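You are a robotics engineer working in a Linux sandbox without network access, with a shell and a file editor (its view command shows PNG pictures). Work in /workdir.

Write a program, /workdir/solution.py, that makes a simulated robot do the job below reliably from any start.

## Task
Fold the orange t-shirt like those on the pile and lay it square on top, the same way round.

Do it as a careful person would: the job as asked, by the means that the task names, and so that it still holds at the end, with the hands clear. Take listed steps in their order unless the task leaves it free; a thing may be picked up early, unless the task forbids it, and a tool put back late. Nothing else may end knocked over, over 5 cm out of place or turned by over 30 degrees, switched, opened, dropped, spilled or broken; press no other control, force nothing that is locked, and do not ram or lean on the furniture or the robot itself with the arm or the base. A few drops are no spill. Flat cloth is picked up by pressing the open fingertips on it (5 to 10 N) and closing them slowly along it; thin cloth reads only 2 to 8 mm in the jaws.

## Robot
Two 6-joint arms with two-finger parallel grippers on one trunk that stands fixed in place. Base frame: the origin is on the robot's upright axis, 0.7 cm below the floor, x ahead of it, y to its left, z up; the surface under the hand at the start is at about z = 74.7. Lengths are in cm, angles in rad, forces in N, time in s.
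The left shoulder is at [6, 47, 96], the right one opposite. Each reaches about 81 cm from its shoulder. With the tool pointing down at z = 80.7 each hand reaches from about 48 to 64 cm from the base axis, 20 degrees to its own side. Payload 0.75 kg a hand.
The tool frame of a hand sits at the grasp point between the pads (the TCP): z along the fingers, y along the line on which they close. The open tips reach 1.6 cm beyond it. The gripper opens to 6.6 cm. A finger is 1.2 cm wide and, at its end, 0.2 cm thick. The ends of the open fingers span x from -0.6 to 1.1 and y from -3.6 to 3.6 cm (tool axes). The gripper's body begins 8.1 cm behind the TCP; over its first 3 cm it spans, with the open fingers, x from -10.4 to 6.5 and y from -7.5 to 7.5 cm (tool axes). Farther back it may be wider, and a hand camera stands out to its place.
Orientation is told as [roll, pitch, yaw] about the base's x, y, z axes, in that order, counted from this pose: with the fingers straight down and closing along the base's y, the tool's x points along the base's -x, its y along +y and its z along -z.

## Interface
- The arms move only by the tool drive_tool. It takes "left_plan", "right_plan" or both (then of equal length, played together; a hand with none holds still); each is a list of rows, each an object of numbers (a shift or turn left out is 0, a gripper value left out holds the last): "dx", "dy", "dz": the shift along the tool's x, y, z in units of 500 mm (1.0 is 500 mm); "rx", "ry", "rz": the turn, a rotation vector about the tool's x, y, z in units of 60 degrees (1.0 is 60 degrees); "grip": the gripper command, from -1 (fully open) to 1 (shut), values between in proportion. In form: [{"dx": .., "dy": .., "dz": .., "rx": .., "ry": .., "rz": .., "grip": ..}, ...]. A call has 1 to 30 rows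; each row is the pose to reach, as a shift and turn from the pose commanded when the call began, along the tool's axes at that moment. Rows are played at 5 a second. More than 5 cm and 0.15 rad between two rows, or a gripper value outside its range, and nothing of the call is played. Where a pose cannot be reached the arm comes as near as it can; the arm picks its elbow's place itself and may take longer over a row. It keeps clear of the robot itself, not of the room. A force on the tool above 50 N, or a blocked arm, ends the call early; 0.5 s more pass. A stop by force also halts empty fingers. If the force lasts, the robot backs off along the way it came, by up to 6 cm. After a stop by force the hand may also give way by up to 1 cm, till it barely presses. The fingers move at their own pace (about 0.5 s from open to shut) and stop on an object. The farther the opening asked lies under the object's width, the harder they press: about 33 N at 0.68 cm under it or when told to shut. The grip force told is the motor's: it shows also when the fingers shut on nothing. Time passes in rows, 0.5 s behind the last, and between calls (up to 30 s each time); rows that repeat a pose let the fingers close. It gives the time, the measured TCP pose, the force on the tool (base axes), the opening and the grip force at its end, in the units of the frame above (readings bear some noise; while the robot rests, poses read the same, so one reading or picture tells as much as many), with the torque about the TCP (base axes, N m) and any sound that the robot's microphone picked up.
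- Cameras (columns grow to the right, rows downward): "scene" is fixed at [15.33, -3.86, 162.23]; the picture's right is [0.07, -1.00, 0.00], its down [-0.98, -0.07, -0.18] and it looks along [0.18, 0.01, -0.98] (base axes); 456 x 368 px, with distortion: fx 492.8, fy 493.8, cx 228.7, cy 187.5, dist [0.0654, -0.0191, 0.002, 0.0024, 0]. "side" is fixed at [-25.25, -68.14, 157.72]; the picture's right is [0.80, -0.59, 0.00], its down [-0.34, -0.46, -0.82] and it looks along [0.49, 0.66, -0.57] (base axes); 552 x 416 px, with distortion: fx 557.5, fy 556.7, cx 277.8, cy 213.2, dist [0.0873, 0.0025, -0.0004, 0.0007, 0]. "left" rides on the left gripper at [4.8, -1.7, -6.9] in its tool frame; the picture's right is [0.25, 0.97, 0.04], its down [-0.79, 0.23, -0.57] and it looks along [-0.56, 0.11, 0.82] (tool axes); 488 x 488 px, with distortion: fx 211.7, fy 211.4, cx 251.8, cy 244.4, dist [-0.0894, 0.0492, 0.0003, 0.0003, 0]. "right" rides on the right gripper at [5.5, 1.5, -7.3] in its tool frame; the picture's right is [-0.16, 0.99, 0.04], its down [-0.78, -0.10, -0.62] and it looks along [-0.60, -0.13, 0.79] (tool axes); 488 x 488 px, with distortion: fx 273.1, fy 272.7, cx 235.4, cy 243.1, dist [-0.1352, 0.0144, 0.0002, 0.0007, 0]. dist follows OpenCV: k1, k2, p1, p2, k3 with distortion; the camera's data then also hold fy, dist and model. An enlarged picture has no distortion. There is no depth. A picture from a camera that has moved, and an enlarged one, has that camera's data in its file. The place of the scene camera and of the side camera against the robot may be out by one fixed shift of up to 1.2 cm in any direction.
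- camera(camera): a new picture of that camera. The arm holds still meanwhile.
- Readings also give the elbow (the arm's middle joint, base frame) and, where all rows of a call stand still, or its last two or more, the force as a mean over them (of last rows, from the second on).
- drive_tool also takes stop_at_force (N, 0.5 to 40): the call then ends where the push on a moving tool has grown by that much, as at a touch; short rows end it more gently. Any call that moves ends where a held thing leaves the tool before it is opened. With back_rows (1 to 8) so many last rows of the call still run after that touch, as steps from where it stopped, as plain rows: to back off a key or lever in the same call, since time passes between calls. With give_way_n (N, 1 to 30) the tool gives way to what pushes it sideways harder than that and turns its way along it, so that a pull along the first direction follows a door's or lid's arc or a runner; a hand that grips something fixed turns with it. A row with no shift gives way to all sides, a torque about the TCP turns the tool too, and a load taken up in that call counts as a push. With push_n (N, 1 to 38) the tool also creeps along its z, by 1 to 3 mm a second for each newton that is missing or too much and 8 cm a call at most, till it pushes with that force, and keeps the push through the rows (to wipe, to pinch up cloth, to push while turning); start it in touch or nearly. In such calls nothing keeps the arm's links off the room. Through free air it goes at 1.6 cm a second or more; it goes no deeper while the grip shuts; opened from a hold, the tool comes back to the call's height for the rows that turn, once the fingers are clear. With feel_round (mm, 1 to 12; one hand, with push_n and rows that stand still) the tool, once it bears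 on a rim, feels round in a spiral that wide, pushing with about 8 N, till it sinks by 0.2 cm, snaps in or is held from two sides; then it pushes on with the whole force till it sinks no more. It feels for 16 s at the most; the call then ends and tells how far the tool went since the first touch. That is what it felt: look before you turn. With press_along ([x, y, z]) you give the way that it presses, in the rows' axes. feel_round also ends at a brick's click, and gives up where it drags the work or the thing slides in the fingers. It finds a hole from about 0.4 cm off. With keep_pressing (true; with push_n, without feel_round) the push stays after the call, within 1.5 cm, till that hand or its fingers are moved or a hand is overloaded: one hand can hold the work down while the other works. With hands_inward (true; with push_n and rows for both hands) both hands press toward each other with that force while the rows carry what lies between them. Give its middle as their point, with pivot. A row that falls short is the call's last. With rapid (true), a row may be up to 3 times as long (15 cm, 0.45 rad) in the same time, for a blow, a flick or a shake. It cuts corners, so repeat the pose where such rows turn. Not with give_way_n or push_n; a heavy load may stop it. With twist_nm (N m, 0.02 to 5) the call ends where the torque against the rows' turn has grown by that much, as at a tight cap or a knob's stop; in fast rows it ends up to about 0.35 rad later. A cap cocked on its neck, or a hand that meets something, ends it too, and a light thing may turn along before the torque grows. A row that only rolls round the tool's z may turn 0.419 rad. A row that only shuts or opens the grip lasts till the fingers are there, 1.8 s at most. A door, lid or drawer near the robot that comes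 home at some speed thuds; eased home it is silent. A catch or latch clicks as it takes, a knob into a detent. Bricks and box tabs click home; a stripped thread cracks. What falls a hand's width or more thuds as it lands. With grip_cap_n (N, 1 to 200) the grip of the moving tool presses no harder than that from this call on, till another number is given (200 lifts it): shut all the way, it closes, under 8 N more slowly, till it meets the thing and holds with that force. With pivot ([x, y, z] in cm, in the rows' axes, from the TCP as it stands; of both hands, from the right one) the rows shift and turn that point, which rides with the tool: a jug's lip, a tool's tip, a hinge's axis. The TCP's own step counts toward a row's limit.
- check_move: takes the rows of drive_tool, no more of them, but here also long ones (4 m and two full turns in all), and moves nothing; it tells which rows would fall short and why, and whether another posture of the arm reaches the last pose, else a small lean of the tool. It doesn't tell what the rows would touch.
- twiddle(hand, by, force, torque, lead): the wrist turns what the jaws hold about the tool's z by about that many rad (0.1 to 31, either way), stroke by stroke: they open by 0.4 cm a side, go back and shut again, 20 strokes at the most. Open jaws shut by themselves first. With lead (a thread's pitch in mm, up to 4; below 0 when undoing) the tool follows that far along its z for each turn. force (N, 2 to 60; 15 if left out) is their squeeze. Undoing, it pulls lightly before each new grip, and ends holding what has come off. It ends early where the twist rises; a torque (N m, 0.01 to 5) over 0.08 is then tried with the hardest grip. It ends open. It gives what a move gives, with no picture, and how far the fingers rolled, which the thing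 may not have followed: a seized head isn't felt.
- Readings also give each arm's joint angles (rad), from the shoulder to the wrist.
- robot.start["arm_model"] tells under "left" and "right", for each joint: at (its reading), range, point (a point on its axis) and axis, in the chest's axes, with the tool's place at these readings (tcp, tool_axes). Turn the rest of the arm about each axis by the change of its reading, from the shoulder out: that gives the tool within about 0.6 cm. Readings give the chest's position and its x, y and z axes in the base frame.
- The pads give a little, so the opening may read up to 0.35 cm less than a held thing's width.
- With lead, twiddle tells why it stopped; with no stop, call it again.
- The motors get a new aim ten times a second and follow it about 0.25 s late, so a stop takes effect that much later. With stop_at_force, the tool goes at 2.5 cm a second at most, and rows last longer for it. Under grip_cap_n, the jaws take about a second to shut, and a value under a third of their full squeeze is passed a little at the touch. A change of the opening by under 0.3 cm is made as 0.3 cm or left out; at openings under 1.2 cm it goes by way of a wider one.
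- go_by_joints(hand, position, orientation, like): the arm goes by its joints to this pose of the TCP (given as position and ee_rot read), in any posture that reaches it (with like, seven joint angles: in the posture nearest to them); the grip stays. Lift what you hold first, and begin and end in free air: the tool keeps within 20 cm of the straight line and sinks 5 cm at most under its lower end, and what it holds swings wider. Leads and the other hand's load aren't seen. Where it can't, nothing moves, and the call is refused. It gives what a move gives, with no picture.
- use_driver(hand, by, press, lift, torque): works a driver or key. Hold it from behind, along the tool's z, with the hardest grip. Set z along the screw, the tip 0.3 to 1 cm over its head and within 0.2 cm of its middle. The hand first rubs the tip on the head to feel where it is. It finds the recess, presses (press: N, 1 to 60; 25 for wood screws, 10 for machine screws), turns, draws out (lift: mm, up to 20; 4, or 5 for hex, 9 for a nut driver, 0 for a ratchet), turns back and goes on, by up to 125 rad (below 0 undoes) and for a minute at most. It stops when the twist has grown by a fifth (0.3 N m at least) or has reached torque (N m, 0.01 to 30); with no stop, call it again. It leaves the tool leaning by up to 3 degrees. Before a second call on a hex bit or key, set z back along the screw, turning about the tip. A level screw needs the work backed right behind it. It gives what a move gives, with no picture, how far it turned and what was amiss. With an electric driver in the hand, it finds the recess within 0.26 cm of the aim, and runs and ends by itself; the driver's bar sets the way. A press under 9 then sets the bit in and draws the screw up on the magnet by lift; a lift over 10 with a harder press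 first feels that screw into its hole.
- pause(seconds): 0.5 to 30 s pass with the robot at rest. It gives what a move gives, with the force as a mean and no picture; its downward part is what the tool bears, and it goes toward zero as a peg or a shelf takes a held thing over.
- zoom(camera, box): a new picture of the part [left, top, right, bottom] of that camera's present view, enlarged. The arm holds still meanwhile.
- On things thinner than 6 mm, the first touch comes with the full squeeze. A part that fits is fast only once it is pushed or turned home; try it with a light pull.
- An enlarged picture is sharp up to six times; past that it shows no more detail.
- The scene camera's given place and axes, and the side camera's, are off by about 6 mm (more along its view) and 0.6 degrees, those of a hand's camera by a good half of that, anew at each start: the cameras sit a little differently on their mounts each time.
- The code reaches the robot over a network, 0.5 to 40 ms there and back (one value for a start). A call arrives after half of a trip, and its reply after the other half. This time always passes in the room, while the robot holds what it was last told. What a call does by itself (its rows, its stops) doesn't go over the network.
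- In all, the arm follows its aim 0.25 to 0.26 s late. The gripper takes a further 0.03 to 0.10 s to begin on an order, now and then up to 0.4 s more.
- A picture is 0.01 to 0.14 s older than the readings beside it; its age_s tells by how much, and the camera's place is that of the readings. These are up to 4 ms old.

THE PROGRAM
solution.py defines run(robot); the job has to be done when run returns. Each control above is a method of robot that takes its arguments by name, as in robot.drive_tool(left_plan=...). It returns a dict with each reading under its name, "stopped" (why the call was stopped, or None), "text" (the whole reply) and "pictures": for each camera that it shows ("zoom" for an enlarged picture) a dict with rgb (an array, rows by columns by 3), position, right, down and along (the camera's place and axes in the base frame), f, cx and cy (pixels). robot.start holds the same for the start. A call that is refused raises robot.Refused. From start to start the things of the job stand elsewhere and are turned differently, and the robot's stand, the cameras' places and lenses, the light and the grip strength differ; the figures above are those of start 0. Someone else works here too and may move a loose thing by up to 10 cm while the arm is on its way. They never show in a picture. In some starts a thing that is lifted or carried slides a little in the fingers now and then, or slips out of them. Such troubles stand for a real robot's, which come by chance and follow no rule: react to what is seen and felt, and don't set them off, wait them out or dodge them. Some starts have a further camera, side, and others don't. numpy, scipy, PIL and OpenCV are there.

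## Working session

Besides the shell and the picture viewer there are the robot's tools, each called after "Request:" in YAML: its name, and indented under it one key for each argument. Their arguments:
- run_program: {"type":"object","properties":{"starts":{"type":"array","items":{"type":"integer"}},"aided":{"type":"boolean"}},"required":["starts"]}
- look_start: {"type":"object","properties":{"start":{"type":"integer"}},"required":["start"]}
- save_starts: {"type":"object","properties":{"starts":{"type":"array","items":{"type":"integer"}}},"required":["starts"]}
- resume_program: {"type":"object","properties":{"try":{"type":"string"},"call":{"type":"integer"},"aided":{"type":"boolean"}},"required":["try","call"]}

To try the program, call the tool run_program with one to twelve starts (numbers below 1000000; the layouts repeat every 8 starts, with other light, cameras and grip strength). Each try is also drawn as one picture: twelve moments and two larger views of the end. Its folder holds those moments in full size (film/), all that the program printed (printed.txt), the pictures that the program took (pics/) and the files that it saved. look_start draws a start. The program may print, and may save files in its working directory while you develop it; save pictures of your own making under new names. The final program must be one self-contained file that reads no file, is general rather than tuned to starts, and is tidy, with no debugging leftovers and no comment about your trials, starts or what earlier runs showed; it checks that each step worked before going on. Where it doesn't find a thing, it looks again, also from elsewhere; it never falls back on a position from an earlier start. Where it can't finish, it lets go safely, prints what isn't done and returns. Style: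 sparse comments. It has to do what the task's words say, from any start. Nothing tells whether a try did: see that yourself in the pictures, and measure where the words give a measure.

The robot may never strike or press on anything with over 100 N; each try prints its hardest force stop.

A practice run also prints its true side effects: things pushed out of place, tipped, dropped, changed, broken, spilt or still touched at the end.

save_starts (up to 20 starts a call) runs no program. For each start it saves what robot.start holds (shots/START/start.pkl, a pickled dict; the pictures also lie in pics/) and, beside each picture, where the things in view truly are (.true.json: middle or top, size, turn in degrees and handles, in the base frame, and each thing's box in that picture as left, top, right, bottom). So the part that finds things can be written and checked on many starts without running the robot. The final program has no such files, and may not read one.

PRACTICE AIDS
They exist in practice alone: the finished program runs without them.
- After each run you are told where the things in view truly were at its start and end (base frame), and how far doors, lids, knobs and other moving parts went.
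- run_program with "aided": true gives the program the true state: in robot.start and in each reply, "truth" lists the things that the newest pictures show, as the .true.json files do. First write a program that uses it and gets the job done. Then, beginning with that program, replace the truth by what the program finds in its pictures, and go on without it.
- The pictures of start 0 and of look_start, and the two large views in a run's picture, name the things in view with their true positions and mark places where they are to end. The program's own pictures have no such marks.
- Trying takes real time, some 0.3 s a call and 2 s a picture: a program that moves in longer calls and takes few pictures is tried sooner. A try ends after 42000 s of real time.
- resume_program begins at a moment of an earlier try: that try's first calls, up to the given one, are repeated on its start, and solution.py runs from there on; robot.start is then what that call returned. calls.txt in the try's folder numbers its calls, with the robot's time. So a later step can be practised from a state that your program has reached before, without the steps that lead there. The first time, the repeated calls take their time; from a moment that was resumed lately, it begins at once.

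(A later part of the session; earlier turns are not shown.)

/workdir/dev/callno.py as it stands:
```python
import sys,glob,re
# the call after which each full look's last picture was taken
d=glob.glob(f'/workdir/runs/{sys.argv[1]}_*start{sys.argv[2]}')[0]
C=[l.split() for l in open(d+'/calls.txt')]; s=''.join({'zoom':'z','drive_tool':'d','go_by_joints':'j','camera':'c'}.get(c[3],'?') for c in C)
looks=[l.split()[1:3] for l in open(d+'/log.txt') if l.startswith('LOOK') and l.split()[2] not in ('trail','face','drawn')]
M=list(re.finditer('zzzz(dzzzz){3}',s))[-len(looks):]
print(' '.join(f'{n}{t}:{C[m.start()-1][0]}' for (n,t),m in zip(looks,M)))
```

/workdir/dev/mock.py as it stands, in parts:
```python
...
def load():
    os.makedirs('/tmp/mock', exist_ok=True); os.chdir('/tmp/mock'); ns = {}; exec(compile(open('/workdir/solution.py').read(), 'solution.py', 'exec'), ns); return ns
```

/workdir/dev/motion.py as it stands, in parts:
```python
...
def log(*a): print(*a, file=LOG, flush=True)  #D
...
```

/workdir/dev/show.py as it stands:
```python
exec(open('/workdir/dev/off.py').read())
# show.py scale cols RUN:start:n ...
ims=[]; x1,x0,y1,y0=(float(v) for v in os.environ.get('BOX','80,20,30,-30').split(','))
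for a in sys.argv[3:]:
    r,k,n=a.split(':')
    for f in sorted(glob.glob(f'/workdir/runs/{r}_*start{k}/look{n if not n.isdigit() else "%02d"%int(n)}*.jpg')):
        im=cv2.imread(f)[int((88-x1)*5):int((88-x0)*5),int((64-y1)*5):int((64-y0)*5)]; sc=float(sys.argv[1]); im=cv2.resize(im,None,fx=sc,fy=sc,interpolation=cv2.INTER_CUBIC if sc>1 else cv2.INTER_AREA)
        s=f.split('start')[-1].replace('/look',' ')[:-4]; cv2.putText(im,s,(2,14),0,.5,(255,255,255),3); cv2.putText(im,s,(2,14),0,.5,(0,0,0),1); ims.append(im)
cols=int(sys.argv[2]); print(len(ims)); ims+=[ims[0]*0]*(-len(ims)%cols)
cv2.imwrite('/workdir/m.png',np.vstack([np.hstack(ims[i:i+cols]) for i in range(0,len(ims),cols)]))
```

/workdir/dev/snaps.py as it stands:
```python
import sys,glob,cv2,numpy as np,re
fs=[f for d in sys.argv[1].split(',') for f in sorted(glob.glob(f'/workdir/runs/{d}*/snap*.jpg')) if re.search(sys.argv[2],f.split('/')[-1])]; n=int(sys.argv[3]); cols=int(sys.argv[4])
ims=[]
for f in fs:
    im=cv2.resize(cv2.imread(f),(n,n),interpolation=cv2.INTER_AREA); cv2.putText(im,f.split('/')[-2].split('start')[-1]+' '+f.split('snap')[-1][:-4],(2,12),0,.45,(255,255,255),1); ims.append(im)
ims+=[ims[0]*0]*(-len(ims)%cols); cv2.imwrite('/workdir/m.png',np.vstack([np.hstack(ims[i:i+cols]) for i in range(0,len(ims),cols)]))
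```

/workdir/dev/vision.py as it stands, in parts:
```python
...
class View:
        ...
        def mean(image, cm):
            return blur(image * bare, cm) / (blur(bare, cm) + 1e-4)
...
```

View /workdir/m1.png

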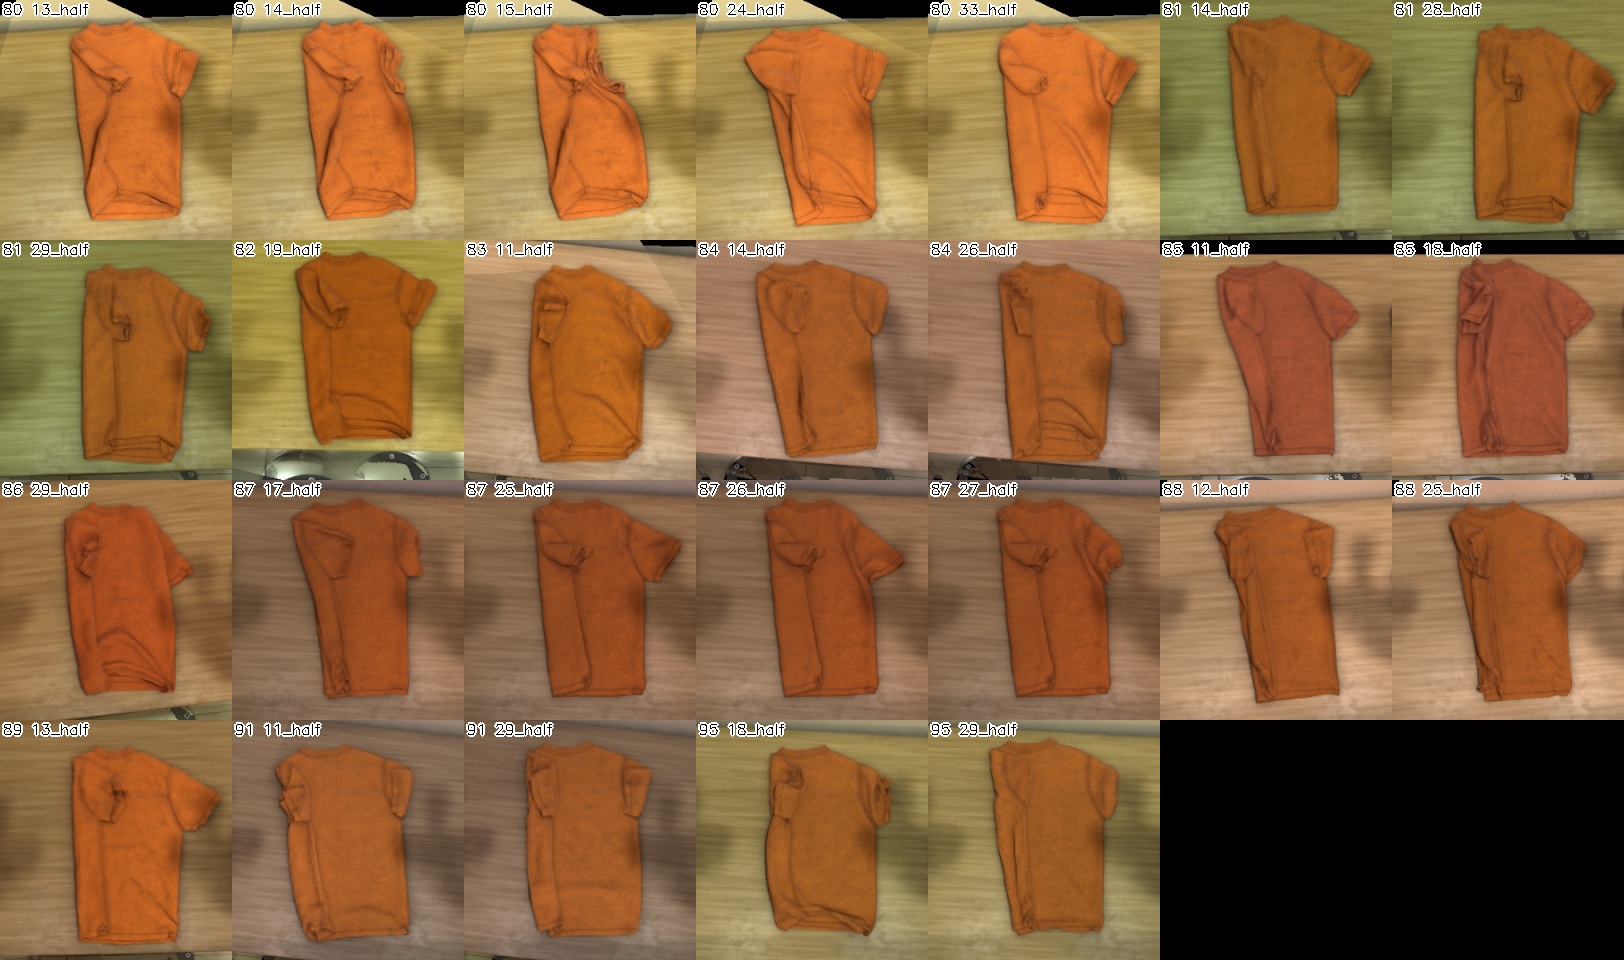

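View /workdir/m.png

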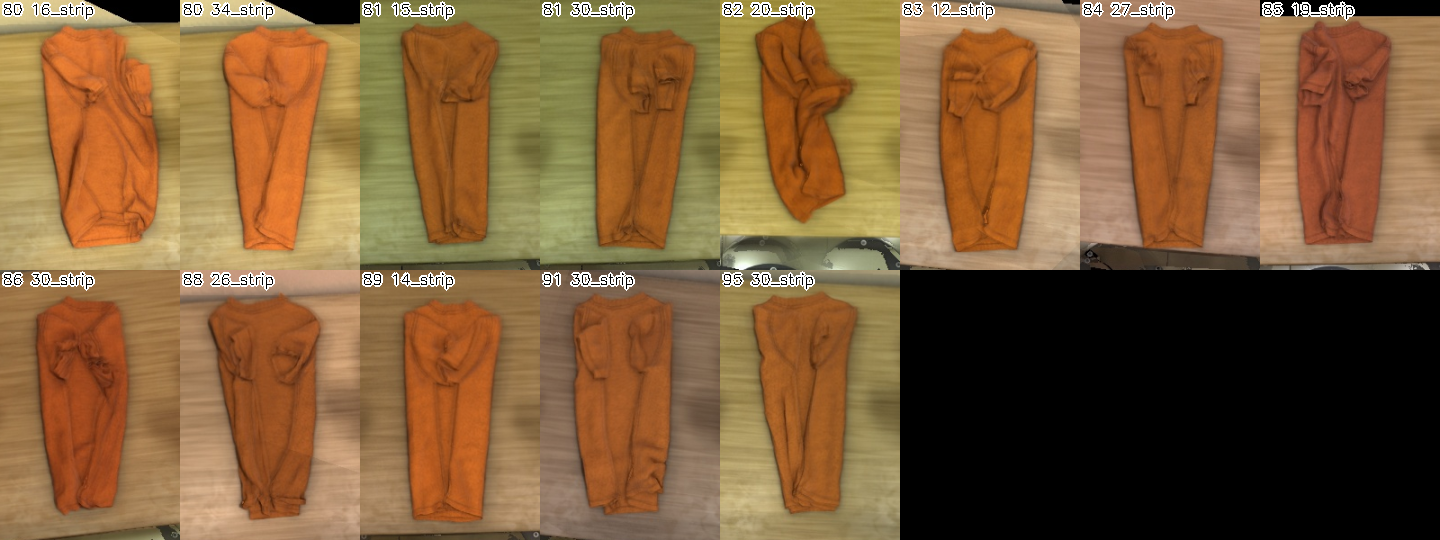

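```bash
cd /workdir/runs; for r in 008 009 011 012 013 014 015 016 017 018 019 020 021 022 023 024 025 026 027 029 030 031 032 033 034 036 037 038 039; do d=$(ls -d ${r}_*|head -1); echo "$d: $(ls $d | grep -E '^(snap|look)' | grep jpg | sed 's/^[a-z]*[0-9]*_//; s/.jpg//' | uniq | tr '\n' ' ' | cut -c1-200)"; done
```

```text
008_start21: survey near slid far hem drawn end top_l top_r down_l down_r open_l open_r wiped_l wiped_r top_l top_r down_l down_r open_l open_r wiped_l wiped_r top down wiped set slid shut hang over half laid out 
009_start21: survey hem drawn end before after top down wiped before after slid shut over half laid out patted 
011_start21: 
012_start21: survey laid near hung over wiped 
013_start21: survey laid near far drawn hem hung dragged over wiped over wiped drawn over wiped shoved 
014_start21: survey laid near far drawn hem shoved top wiped shoved slid shut above lain out shoved end 
015_start21: survey laid near far drawn hem top heml hemr drawnl drawnr overl overr overl overr wipedl wipedr slid shut lifted above lain out shoved end 
016_start21: ashut ah8 ah15 ah22 ah29 aend 
017_start21: bshut bh8 bh15 bh22 bh29 bend 
018_start21: cshut ch8 ch15 ch22 ch29 cend 
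019_start21: survey laid near far drawn hem top over slid shut lifted above lain end 
020_start21: survey 
021_start21: survey laid near far over 
022_start21: survey laid near far drawn hem shoved top over slid shut lifted above lain end 
023_start21: survey shoved top before after slid shut lifted above half lain end 
024_start21: survey shoved top shut lifted above edge half lain end 
025_start21: survey away near top shut lifted above half lain end back 
026_start21: survey ready lifted 
027_start21: survey ready top pushed lifted above half lain end pushed back 
029_start21: 
030_start21: survey 
031_start21: survey slid 
032_start21: survey parked 
033_start21: survey parked slid 
034_start21: 
036_start57: survey half strip over wiped over wiped 
037_start57: survey pinched over wiped pinched over wiped 
038_start57: survey half strip drawn packet top pushed hem drawn over wiped slid lifted above half lain pushed 
039_start57: survey over wiped half over wiped 
```

```bash
cd /workdir/runs; for r in 013 036 037 039; do d=$(ls -d ${r}_*|head -1); echo "== $d"; awk '/^def main/{p=1} p' $d/solution.py | head -32 | cut -c1-190; done; cd ../dev; python3 show.py 1 6 "013:21:*[nf][ea]*r" "022:21:*[nf][ea]*r" "036:57:*" "039:57:*"
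```

```text
== 013_start21
def main(robot):
    job = Stacker(robot); L, R = job.hands; rig = job.rig
    table, z, ERRORS = DATA[21 if robot.start['clock'] < 228 else 18]; log('clock', robot.start['clock'])
    job.table = np.array(table); job.top = polygon(job.table); job.z = 74.2 if type(robot._r).__name__ == 'Mock' else z; rig.floor = job.z - .6
    job.known = V = job.shoot(True)
    if type(robot._r).__name__ != 'Mock':
        for v, e in zip(V, ERRORS): v.error = np.array(e); v.find_grain(job.z)
        log([len(p) for a, b, p in register(V[7:], V[:7], job.z, .01)[1]], [v.error for v in V[6:]])
    sight = job.interpret(V, 'survey')
    def peek(tag):
        job.snap(tag, 'scene', (45, 14, job.z + 3), 62)
    job.peek = peek
    if robot.start['clock'] > 228:
        job.turn_over(sight, find_sides(sight)[0]); sight = job.look('over'); log([(s.sign, s.pose.angle) for s in find_sides(sight)], sight.face_up)
    side = next(s for s in find_sides(sight) if job.lies_open(sight, s))
    pose = job.fold_hem(*job.fold_far(job.fold_near(sight, side)))
    crease, length, width = job.packet(job.look('hem'), pose)
    job.watch(L, (64, crease.origin[1] + 20, 88), at(crease.origin, job.z))
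    job.peek = lambda tag: job.snap(tag, 'left', R.fingertips, 26)
    job.shove(crease.world([-3, 0]), crease.world([4, 0]), .3)
    crease, length, width = job.packet(job.look('shoved', True), pose)
    job.watch(L, (64, crease.origin[1] + 20, 88), at(crease.origin, job.z))
    def peek(tag):
        if tag in ('slid', 'shut'): job.snap(tag, 'left', R.fingertips, 20)
        if tag == 'shut': job.park([L])
        if tag in ('slid', 'shut'): return
        job.watch(L, (54, 22, 92), at(job.pile.centre, job.z + 12))
        job.snap(tag, 'left', at(job.pile.centre, job.z + 12), 36); job.snap(tag, 'scene', at(job.pile.centre, job.z + 8), 38)
    job.peek = peek; job.offset = -2
    job.lay_on_pile(crease, length)
    job.square_up(job.overhang())
    job.overhang(); peek('end')
== 036_start57
def main(robot):
    job, sight = begin(robot)
    job.peek = lambda tag: Bench.peek(job, tag, True)
    body = find_body(sight); line = job.pile.width / 2 - .3
    log('BODY', body.pose.world(HEM_MIDDLE), body.fit, body.spans, body.lacking, body.slopes, job.lies_ready(sight, body))
    job.fold_side(sight, body.pose, 1, line, (2, 1.9))
    pose = job.fold_second_side(body.pose, line)
    pose = job.fold_hem(pose)
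    job.packet(job.look('packet'), pose)


== 037_start57
def main(robot):
    job, sight = begin(robot)
    def peek(tag):
        job.glance(tag); job.snap(tag, 'side', [48, 8, job.z + 3], 46); job.snap(tag, 'left', job.left.fingertips, 14); log([h.fingertips for h in job.hands])
    job.peek = peek
    body = find_body(sight); line = job.pile.width / 2 - .3
    f = job.fold_over
    job.fold_over = lambda *a: (peek('pinched'), f(*a))
    job.fold_side(sight, body.pose, 1, line, (2, 1.9))


== 039_start57
def main(robot):
    job, sight = begin(robot)
    def peek(tag):
        if tag == 'slid': return
        job.glance(tag)
        if tag in ('over', 'wiped'): job.snap(tag, 'left', job.left.fingertips, 18); job.snap(tag, 'right', job.right.fingertips, 18)
        else: Bench.peek(job, tag, True)
    job.peek = peek
    body = find_body(sight); line = job.pile.width / 2 - .3
    job.fold_side(sight, body.pose, 1, line, (2, 1.9))
    pose = job.fold_second_side(body.pose, line)
    pose = job.fold_hem(pose)
    job.lay_on_pile(pose)
    job.overhang()


11
```

View /workdir/m.png

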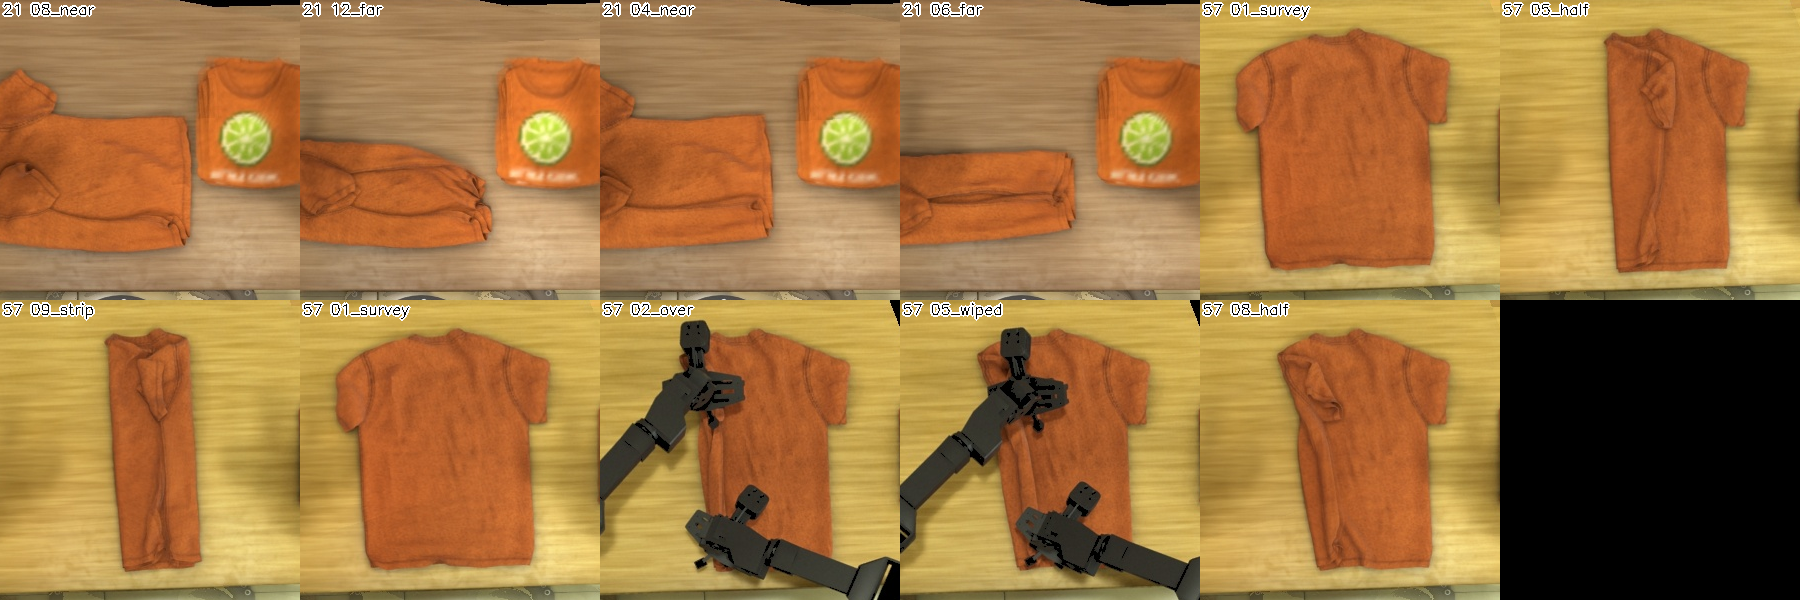

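```bash
cd /workdir/dev; A=""; for k in 80 81 82 83 84 85 86 87 88 89 91 95; do for n in $(awk '/^LOOK/{n=$2} /^DO fold/{print n}' ../runs/041_start$k/log.txt); do A="$A 041:$k:$n"; done; done; echo $A; BOX=80,20,30,-30 python3 show.py .9 6 $A; for k in 88 91 84 80; do python3 callno.py 041 $k; done
```

```text
041:80:12 041:80:23 041:80:32 041:81:13 041:81:27 041:82:18 041:83:10 041:84:13 041:84:25 041:85:10 041:85:17 041:86:11 041:86:15 041:86:19 041:86:28 041:87:16 041:87:24 041:88:11 041:88:24 041:89:12 041:91:10 041:91:28 041:95:17 041:95:28
24
1survey:3 2room:39 3open:73 5open:118 6open:153 9across:190 11open:227 12half:259 13open:281 14open:309 16open:352 18open:397 19open:431 22across:468 24open:506 25half:538 26strip:570 27open:592 28open:621 30open:666 31open:696 32open:727
1survey:3 2open:41 4open:86 5open:121 8across:159 10open:197 11half:229 12open:251 13open:279 14open:308 15open:337 17open:383 19open:429 20open:461 22open:507 23open:542 26across:580 28open:618 29half:650 30strip:682 32packet:721 33packet:757 34packet:782 40top:830 41pushed:857 42pushed:889
1survey:3 2room:39 3open:78 4open:106 6open:151 8open:194 11across:232 13open:269 14half:301 15open:326 17open:369 19open:414 22open:451 25open:488 26half:520 27strip:552 29packet:591 30packet:627 31packet:652 37top:699 38pushed:726 39pushed:758 40pushed:789
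1survey:3 2room:39 3open:73 5open:118 7open:162 9open:206 12open:243 13half:275 14half:308 15half:341 16strip:373 17open:395 18open:427 20open:472 23open:510 24half:542 25open:564 26open:593 28open:638 29open:672 32open:709 33half:741 34strip:773 35open:795 36open:823
```

View /workdir/m.png

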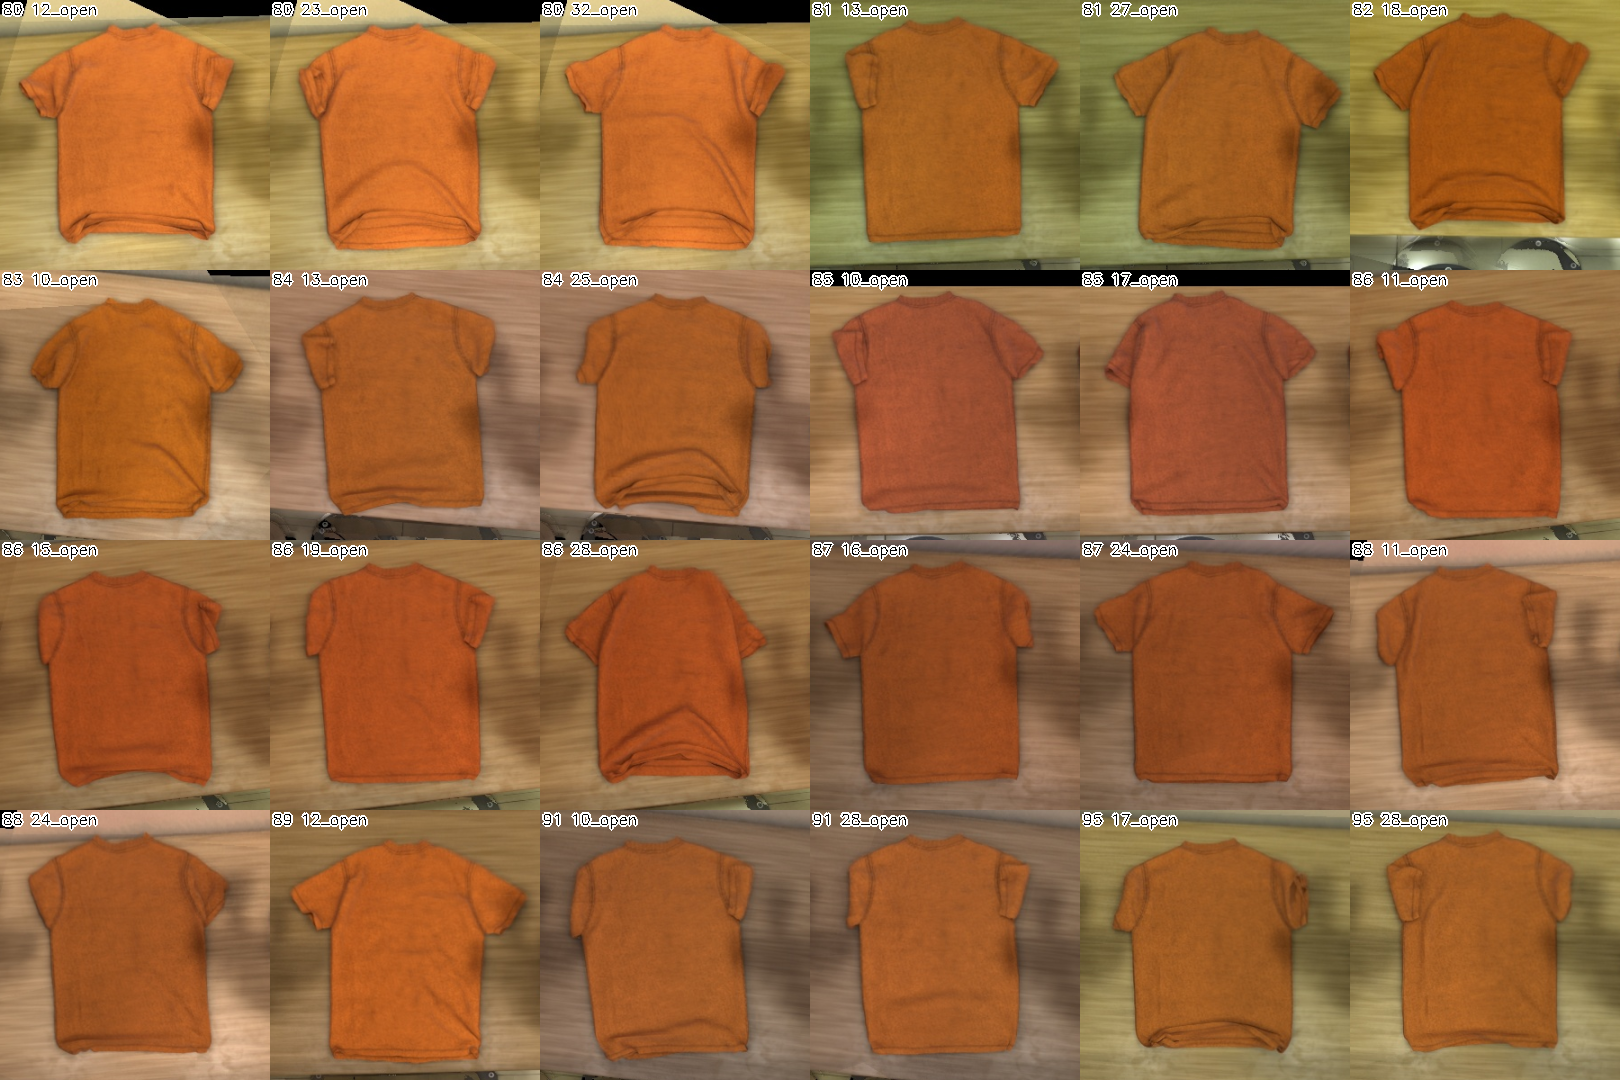

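```bash
cd /workdir/dev; python3 snaps.py 043 'snap(03|04|05|10|12|14|15|18|19|20|21|23|24|25|26)' 330 5
```

```text
(no output)
```

View /workdir/m.png

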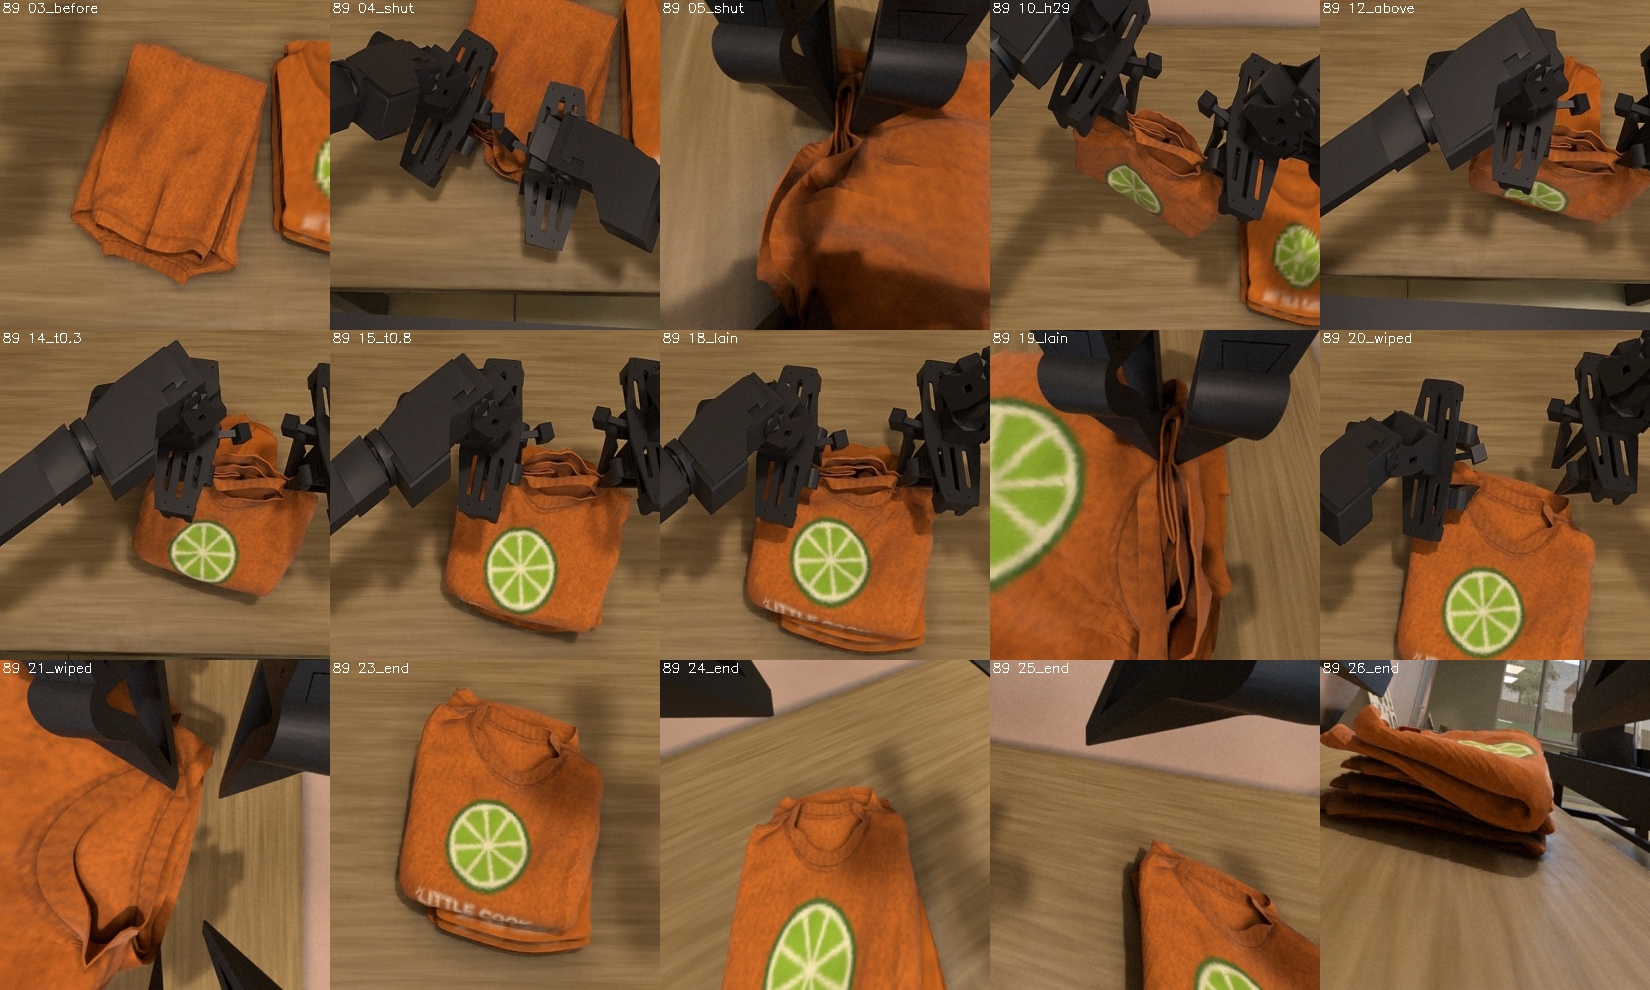

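```bash
cd /workdir/dev; python3 - <<'E'
import pickle,glob
for f in sorted(glob.glob('/workdir/runs/041_*/look01*.pkl'))[:12]:
    d=pickle.load(open(f,'rb')); print(f.split('/')[3],[(t.get('size'),) for t in d['truth'] if 'folded' in t['name']], [round(d['pile'][k],1) for k in ('length','width','height')])
d=pickle.load(open('/workdir/runs/043_start89/look22_top.pkl','rb'))
for t in d['truth']: print({k:v for k,v in t.items() if k!='box'})
E
cat ../runs/043*/printed.txt | cut -c1-900
```

```text
041_start80 [(None,), (None,), (None,)] [np.float64(22.2), np.float64(19.6), np.float64(5.1)]
041_start81 [(None,), (None,), (None,)] [np.float64(22.1), np.float64(20.4), np.float64(5.3)]
041_start82 [(None,), (None,), (None,)] [np.float64(21.8), np.float64(19.4), np.float64(5.3)]
041_start83 [(None,), (None,), (None,)] [np.float64(21.5), np.float64(20.5), np.float64(5.0)]
041_start84 [(None,), (None,), (None,)] [np.float64(22.0), np.float64(19.8), np.float64(5.1)]
041_start85 [(None,), (None,)] [np.float64(21.7), np.float64(19.7), np.float64(5.4)]
041_start86 [(None,), (None,), (None,)] [np.float64(22.2), np.float64(20.0), np.float64(5.2)]
041_start87 [(None,), (None,), (None,)] [np.float64(22.3), np.float64(19.7), np.float64(5.2)]
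041_start88 [(None,), (None,), (None,)] [np.float64(22.0), np.float64(19.5), np.float64(5.4)]
041_start89 [(None,), (None,), (None,)] [np.float64(21.8), np.float64(20.4), np.float64(5.2)]
041_start91 [(None,), (None,), (None,)] [np.float64(21.9), np.float64(20.7), np.float64(5.0)]
041_start95 [(None,), (None,), (None,)] [np.float64(22.1), np.float64(19.9), np.float64(5.0)]
{'name': 'orange t-shirt', 'centre': [43.2, -9.6, 81.5], 'corners': [[31.9, -16.3, 82.9], [53.7, -19.5, 81.7], [58.1, -5.1, 81.0], [35.9, 1.5, 78.9]], 'top_z': 85.6, 'own_corners': [[53.7, -12.2, 81.5], [50.7, -13.1, 81.3], [41.2, -11.2, 80.4], [44.5, -7.6, 80.4]], 'lies_open': 0.27, 'neck': [53.7, -12.2, 82.1]}
{'name': 'folded orange t-shirt', 'centre': [43.1, -11.8, 79.1], 'corners': [[33.2, -20.3, 78.5], [51.3, -21.9, 80.2], [55.4, -3.9, 80.0], [34.4, -2.3, 78.1]], 'top_z': 80.7}
{'name': 'folded orange t-shirt', 'centre': [43.0, -11.9, 77.2], 'corners': [[30.5, -18.0, 77.4], [51.2, -22.0, 78.0], [56.0, -4.1, 78.1], [34.2, -2.5, 78.1]], 'top_z': 78.7}
{'name': 'folded orange t-shirt', 'centre': [43.6, -11.2, 75.5], 'corners': [[32.9, -19.5, 76.5], [54.4, -19.3, 75.9], [57.2, -4.1, 75.3], [35.2, -1.3, 76.2]], 'top_z': 76.7}
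```

```bash
cd /workdir/dev; mkdir -p ../v31; cp *.py ../v31/; cat ed.py; python3 show.py 2.2 3 043:89:22 041:83:*top 041:91:*top; grep -A12 "^push" ../runs/041_start89/log.txt | grep -v " 1[12][0-9]\.\] err" | cut -c1-190 | head -50
```

```text
def sub(f,a,b):
    f='/workdir/dev/'+f; s=open(f).read(); assert s.count(a)==1,(f,a,s.count(a)); open(f,'w').write(s.replace(a,b))
3
push [43.49 -5.79] 12 to [ 45.99 -21.  ] 0 fingers [0.24 9.6 ] -90 12 [10, -1]
  l t457.6 (4s) cmd [40.9  7.4 80.8] err [-0.5  0.1 -0.5] F [ 0.5 -0.7  2.6] gap 6.60 
  l t458.4 (2s) cmd [41.4  7.3 78.3] err [-0.8  0.4 -0.9] F [-4.   3.5  2.4] gap 6.60 
  l t459.2 (2s) cmd [41.8  7.  78.7] err [-0.8  0.3 -0.9] F [-4.8  4.6  1.2] gap 6.60 
  l t461.9 (47s) cmd [45.7 -9.1 78.4] err [-0.1  0.4 -1. ] F [1.6 0.6 1.9] gap 6.59 
  l t462.6 (12s) cmd [45.8 -9.6 78.6] err [-0.1  0.7 -1.4] F [-8.9 10.9  4.1] gap 6.59 
  l t463.4 (11s) cmd [45.8 -9.9 78.9] err [ 0.   0.9 -1.5] F [-9.8 10.7  2.4] gap 6.59 
  l t465.1 (28s) cmd [45.7 -5.4 94.9] err [-0.5  0.2 -3.3] F [ 0.9 -0.5 -3.1] gap 6.60 
  l t472.4 (1s) cmd [ 37.5  20.  120. ] err [ 0.2  0.1 -0.6] F [-5.3  5.8 -5.7] gap 6.60 
--
push [ 45.14 -17.68] 4 to [ 47.81 -26.25] -34 fingers [-0.92  9.6 ] -90 8 [2, -1]
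  l t484.5 (5s) cmd [43.2 -4.4 80.8] err [-0.5  0.1 -0.8] F [-1.7  2.2  2.1] gap 6.60 
  l t485.2 (2s) cmd [43.7 -4.5 78.6] err [-0.8  0.4 -1.3] F [-7.8  8.6  2.1] gap 6.60 
  l t486.0 (3s) cmd [44.  -4.8 79.1] err [-0.8  0.3 -1.3] F [-8.7 10.2  1.8] gap 6.60 
  l t487.6 (21s) cmd [45.1 -9.6 78.7] err [-0.3  0.2 -1.1] F [-0.4 -0.4  2. ] gap 6.59 
  l t488.4 (14s) cmd [45.5 -9.8 78.5] err [-0.6  0.4 -1.4] F [-9.5 10.2  4. ] gap 6.60 
  l t489.1 (20s) cmd [ 45.7 -10.   78.8] err [-0.6  0.4 -1.5] F [-10.1  10.9   4.6] gap 6.59 
  l t490.7 (22s) cmd [45.2 -6.1 94.8] err [-0.3  0.2 -3.3] F [ 0.5 -0.6 -3.5] gap 6.60 
  l t498.1 (1s) cmd [ 37.5  20.  120. ] err [ 0.2  0.1 -0.7] F [-6.5  5.6 -7.9] gap 6.60 
--
push [ 45.69 -18.53] 3 to [ 47.81 -26.25] -34 fingers [-0.17  9.6 ] -90 7 [1, -1]
home [ 47.81 -26.25] -33.995041365976334
  l t507.6 (3s) cmd [ 41.  19. 130.] err [ 0.6 -0.4 -1.8] F [ 1.6 -0.3 -1.5] gap 6.60 
FAILED the pile is not back in its place
real 3090.396023750305
```

```bash
cd /workdir/runs; for k in 041_*; do echo -n "$k "; grep "'push_n': 6" $k/log.txt | awk '{for(i=1;i<=NF;i++) if($i=="gap") printf "%s%s ", $1, substr($(i+1),2)}'; echo; done | cut -c1-330; grep -A14 "^fold side -1" 041_start80/log.txt | head -22 | cut -c1-150;  grep -A12 "^fold side 1" 041_start86/log.txt | head -13 | cut -c1-150; python3 - <<'E'
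import glob,numpy as np
for f in sorted(glob.glob('/workdir/runs/0[234]*/log.txt')):
    p=None
    for l in open(f):
        if l.startswith('LOOK'): tag=l.split()[1:3]
        if l.startswith(' slabs') and len(l)>12:
            q=np.mean(eval(l[6:]),0)
            if p is not None and np.linalg.norm(p-q)>1.5 and tag[1] in('open','trail','across','half','strip','face'): print(f.split('/')[3],tag,p.round(1),q.round(1))
            p=q
E
```

```text
041_start80 l.26 r.26 l.23 r.23 l.23 l.26 r.30 l.23 r.23 l.26 r.20 r.00 l.20 r.00 r.00 l.17 r.00 r.20 l.17 r.00 r.36 l.20 r.23 l.30 r.26 l.20 r.30 l.26 r.26 l.36 l.26 r.23 l.30 r.23 l.17 r.20 r.30 l.30 l.23 
041_start81 l.19 r.27 l.24 l.24 r.27 l.62 r.27 l.30 r.27 l.30 r.30 l.38 r.24 r.24 l.19 l.30 r.65 l.08 r.68 l.24 l.32 r.24 l.32 r.19 l.30 r.24 r.30 l.00 l.00 r.24 l.00 l.16 l.24 r.30 l.00 r.62 
041_start82 l.28 r.24 l.36 l.24 r.36 l.00 l.00 l.36 r.36 l.28 r.28 l.36 l.28 r.24 l.24 r.24 r.36 l.32 l.20 r.36 l.88 l.28 r.36 l.32 r.24 l.56 r.24 l.32 r.56 l.24 r.32 l.32 r.24 l.32 r.28 
041_start83 r.33 l.22 r.22 l.24 r.31 l.26 r.33 l.31 r.35 l.22 r.22 r.22 l.18 l.24 r.15 l.77 r.68 
041_start84 l.00 l.91 l.31 r.31 l.26 r.21 l.29 l.26 r.26 l.26 r.29 l.31 r.34 r.23 l.31 l.29 r.23 l.44 r.23 l.60 r.23 l.29 r.34 r.26 l.23 l.39 r.31 l.39 r.68 
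041_start85 l.31 r.27 l.24 l.20 r.24 l.27 r.31 l.31 r.27 l.20 r.34 r.34 l.20 l.27 r.20 l.24 r.31 r.24 l.20 l.31 r.24 l.78 r.00 l.82 r.00 l.71 r.24 
041_start86 l.31 r.39 l.28 l.31 r.31 l.25 r.22 l.28 r.34 l.00 r.20 l.00 l.28 r.22 l.22 r.00 r.04 l.22 r.28 l.20 r.00 r.98 l.31 r.28 l.28 l.28 r.25 l.39 r.31 l.25 r.28 r.25 l.25 l.25 r.28 l.09 r.81 
041_start87 l.22 r.33 l.31 l.64 r.00 r.15 l.00 l.00 l.29 r.33 l.24 r.31 l.29 r.22 l.29 r.31 l.31 r.33 l.37 r.33 r.31 l.31 r.22 l.42 r.20 l.24 r.31 r.26 l.00 l.04 r.26 l.00 l.00 r.18 l.00 l.00 l.42 r.26 l.35 
041_start88 l.32 r.26 l.32 l.32 r.26 l.29 r.29 l.58 r.35 l.19 r.38 l.26 r.26 l.35 r.26 l.26 l.29 r.32 l.38 r.29 l.54 r.26 l.13 r.32 r.19 l.19 l.19 r.22 l.29 l.29 r.48 l.54 r.35 
041_start89 l.18 r.30 l.32 l.29 r.20 r.23 l.28 l.33 r.25 l.22 r.23 r.24 l.19 l.28 r.26 l.32 r.10 
041_start91 r.29 l.29 r.23 l.29 r.23 l.29 r.38 l.32 r.26 l.23 r.14 l.17 r.20 l.29 r.26 l.20 l.26 r.00 r.00 l.00 l.23 r.35 l.35 l.38 r.35 l.32 r.29 l.29 r.43 l.29 r.17 r.35 l.23 l.20 r.17 l.70 r.38 
041_start95 l.17 r.25 l.35 l.28 r.28 r.28 l.35 r.30 l.28 l.55 r.30 l.25 r.30 l.53 r.30 l.60 r.25 l.35 r.33 l.33 l.33 r.25 l.23 r.28 l.35 r.25 l.33 r.33 r.40 l.25 l.65 r.30 l.40 r.30 
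fold side -1 [[-12.5, -17.0], [-45.8, -13.1]] 8.03017175082899 [[62.8, -2.9], [29.0, -0.3]]
pinch right [ 62.03 -17.03] 91 [ -0. -15.   1.]
pinch left [ 28.64 -13.78] 91 [  0. -29. -41.]
  r t305.1 (5s) cmd [ 61.5 -21.5  80.4] err [-0.3  0.2 -0.6] F [1.9 1.  3.1] gap 5.12 
  l t305.1 (5s) cmd [ 26.3 -16.4  80.1] err [ 0.1  0.5 -1.1] F [-0.9  6.7  2. ] gap 5.05 
  r t305.9 (5s) cmd [ 61.3 -20.6  76.8] err [-0. -0. -0.] F [-11.3  -5.8   5.1] gap 5.08 
  l t305.9 (5s) cmd [ 26.3 -15.4  77.5] err [-0. -0. -0.] F [ 1.7 -6.6  0.2] gap 5.05 
  ! None ["left hand out of reach, approached as far as the arm can: row 1 (row 1: the arm would meet the robot's body; short by 1.2 cm and 0.0 rad)"]
  r t306.6 (7s) cmd [ 61.5 -19.2  76.9] err [-0. -0. -0.] F [-1.7 -1.   2.6] gap 5.12 
  l t306.6 (7s) cmd [ 26.3 -15.4  77.4] err [-0. -0. -0.] F [ 1.9 -7.6 -0.1] gap 5.05 
  ! None ["left hand out of reach, approached as far as the arm can: row 1 (row 1: the arm would meet the robot's body; short by 0.9 cm and 0.035 rad)
  r t309.1 (28s) cmd [ 61.4 -16.7  76.9] err [ 0.9 -0.4 -0. ] F [-12.   -9.6   8.9] gap 0.00 {'push_n': 6}
  l t309.1 (28s) cmd [ 28.  -13.5  77.4] err [-0.1 -1.3 -0.9] F [-1.1  0.2  3.2] gap 0.20 {'push_n': 6}
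  r t310.9 (22s) cmd [ 61.5 -16.7  86.5] err [-0.2 -0.2 -2.7] F [-0.9 -0.9 -3.3] gap 4.46 
pinch right [ 62.   -15.44] 91 [ -0. -15.   1.]
--
fold side -1 [[-9.5, -11.7], [-44.3, -12.9]] 8.485171750828991 [[64.8, -8.7], [30.3, -2.3]]
pinch right [ 65.19 -10.8 ] 94 [  0. -33.  20.]
pinch left [ 30.54 -14.2 ] 94 [  0. -34. -39.]
  r t337.0 (6s) cmd [ 65.5 -15.5  80.1] err [-0.5 -0.  -0.9] F [ 0.3 -0.4  2.3] gap 4.95 
  l t337.0 (6s) cmd [ 26.7 -16.8  80. ] err [-0.   0.4 -1. ] F [0.4 1.1 1.8] gap 4.98 
  r t337.8 (5s) cmd [ 65.3 -13.6  77.6] err [-0.1 -1.4 -0.8] F [-20.  -12.1  11.7] gap 5.02 
fold side 1 [[-10.5, 19.6], [-43.1, 13.1]] 8.75856802806389 [[62.7, 2.9], [29.1, 1.9]]
pinch left [61.14 20.27] -89 [ 0. -9.  1.]
pinch right [28.58 13.4 ] -89 [ -0. -29.  42.]
  l t262.9 (3s) cmd [60.7 24.8 79.1] err [-0.3  0.  -0.5] F [ 0.6 -0.4  2.1] gap 4.98 
  r t262.9 (3s) cmd [26.4 15.9 78.8] err [ 0.1 -0.4 -0.7] F [-0.2  0.9  2.3] gap 4.93 
  l t263.6 (4s) cmd [60.4 23.3 75.4] err [-0. -0. -0.] F [-12.9   5.2   3.3] gap 4.98 
  r t263.6 (4s) cmd [26.4 15.  76.7] err [-0. -0. -0.] F [1.7 5.8 0.9] gap 4.93 
  ! None ["right hand out of reach, approached as far as the arm can: row 1 (row 1: the arm would meet the robot's body; short by 1.8 cm and 0.0 rad)"
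  l t264.5 (7s) cmd [60.8 23.  75.6] err [-0. -0. -0.] F [-12.7   6.8   2.3] gap 4.98 
  r t264.5 (7s) cmd [26.4 14.9 76.5] err [-0. -0. -0.] F [3.3 6.3 0.6] gap 4.93 
  ! None ["right hand out of reach, approached as far as the arm can: row 1 (row 1: the arm would meet the robot's body; short by 1.3 cm and 0.017 rad
  l t267.0 (25s) cmd [60.8 20.5 75.6] err [ 0.8  0.2 -0.4] F [-12.6   8.6   7.4] gap 0.00 {'push_n': 6}
  r t267.0 (25s) cmd [28.1 13.1 76.5] err [-0.2  1.1 -1.6] F [-1.   1.4  3. ] gap 0.20 {'push_n': 6}
040_start69 ['9', 'open'] [ 53.7 -38.7] [ 37.7 -32.2]
040_start69 ['11', 'open'] [ 46.6 -38.4] [ 45.6 -37.2]
```

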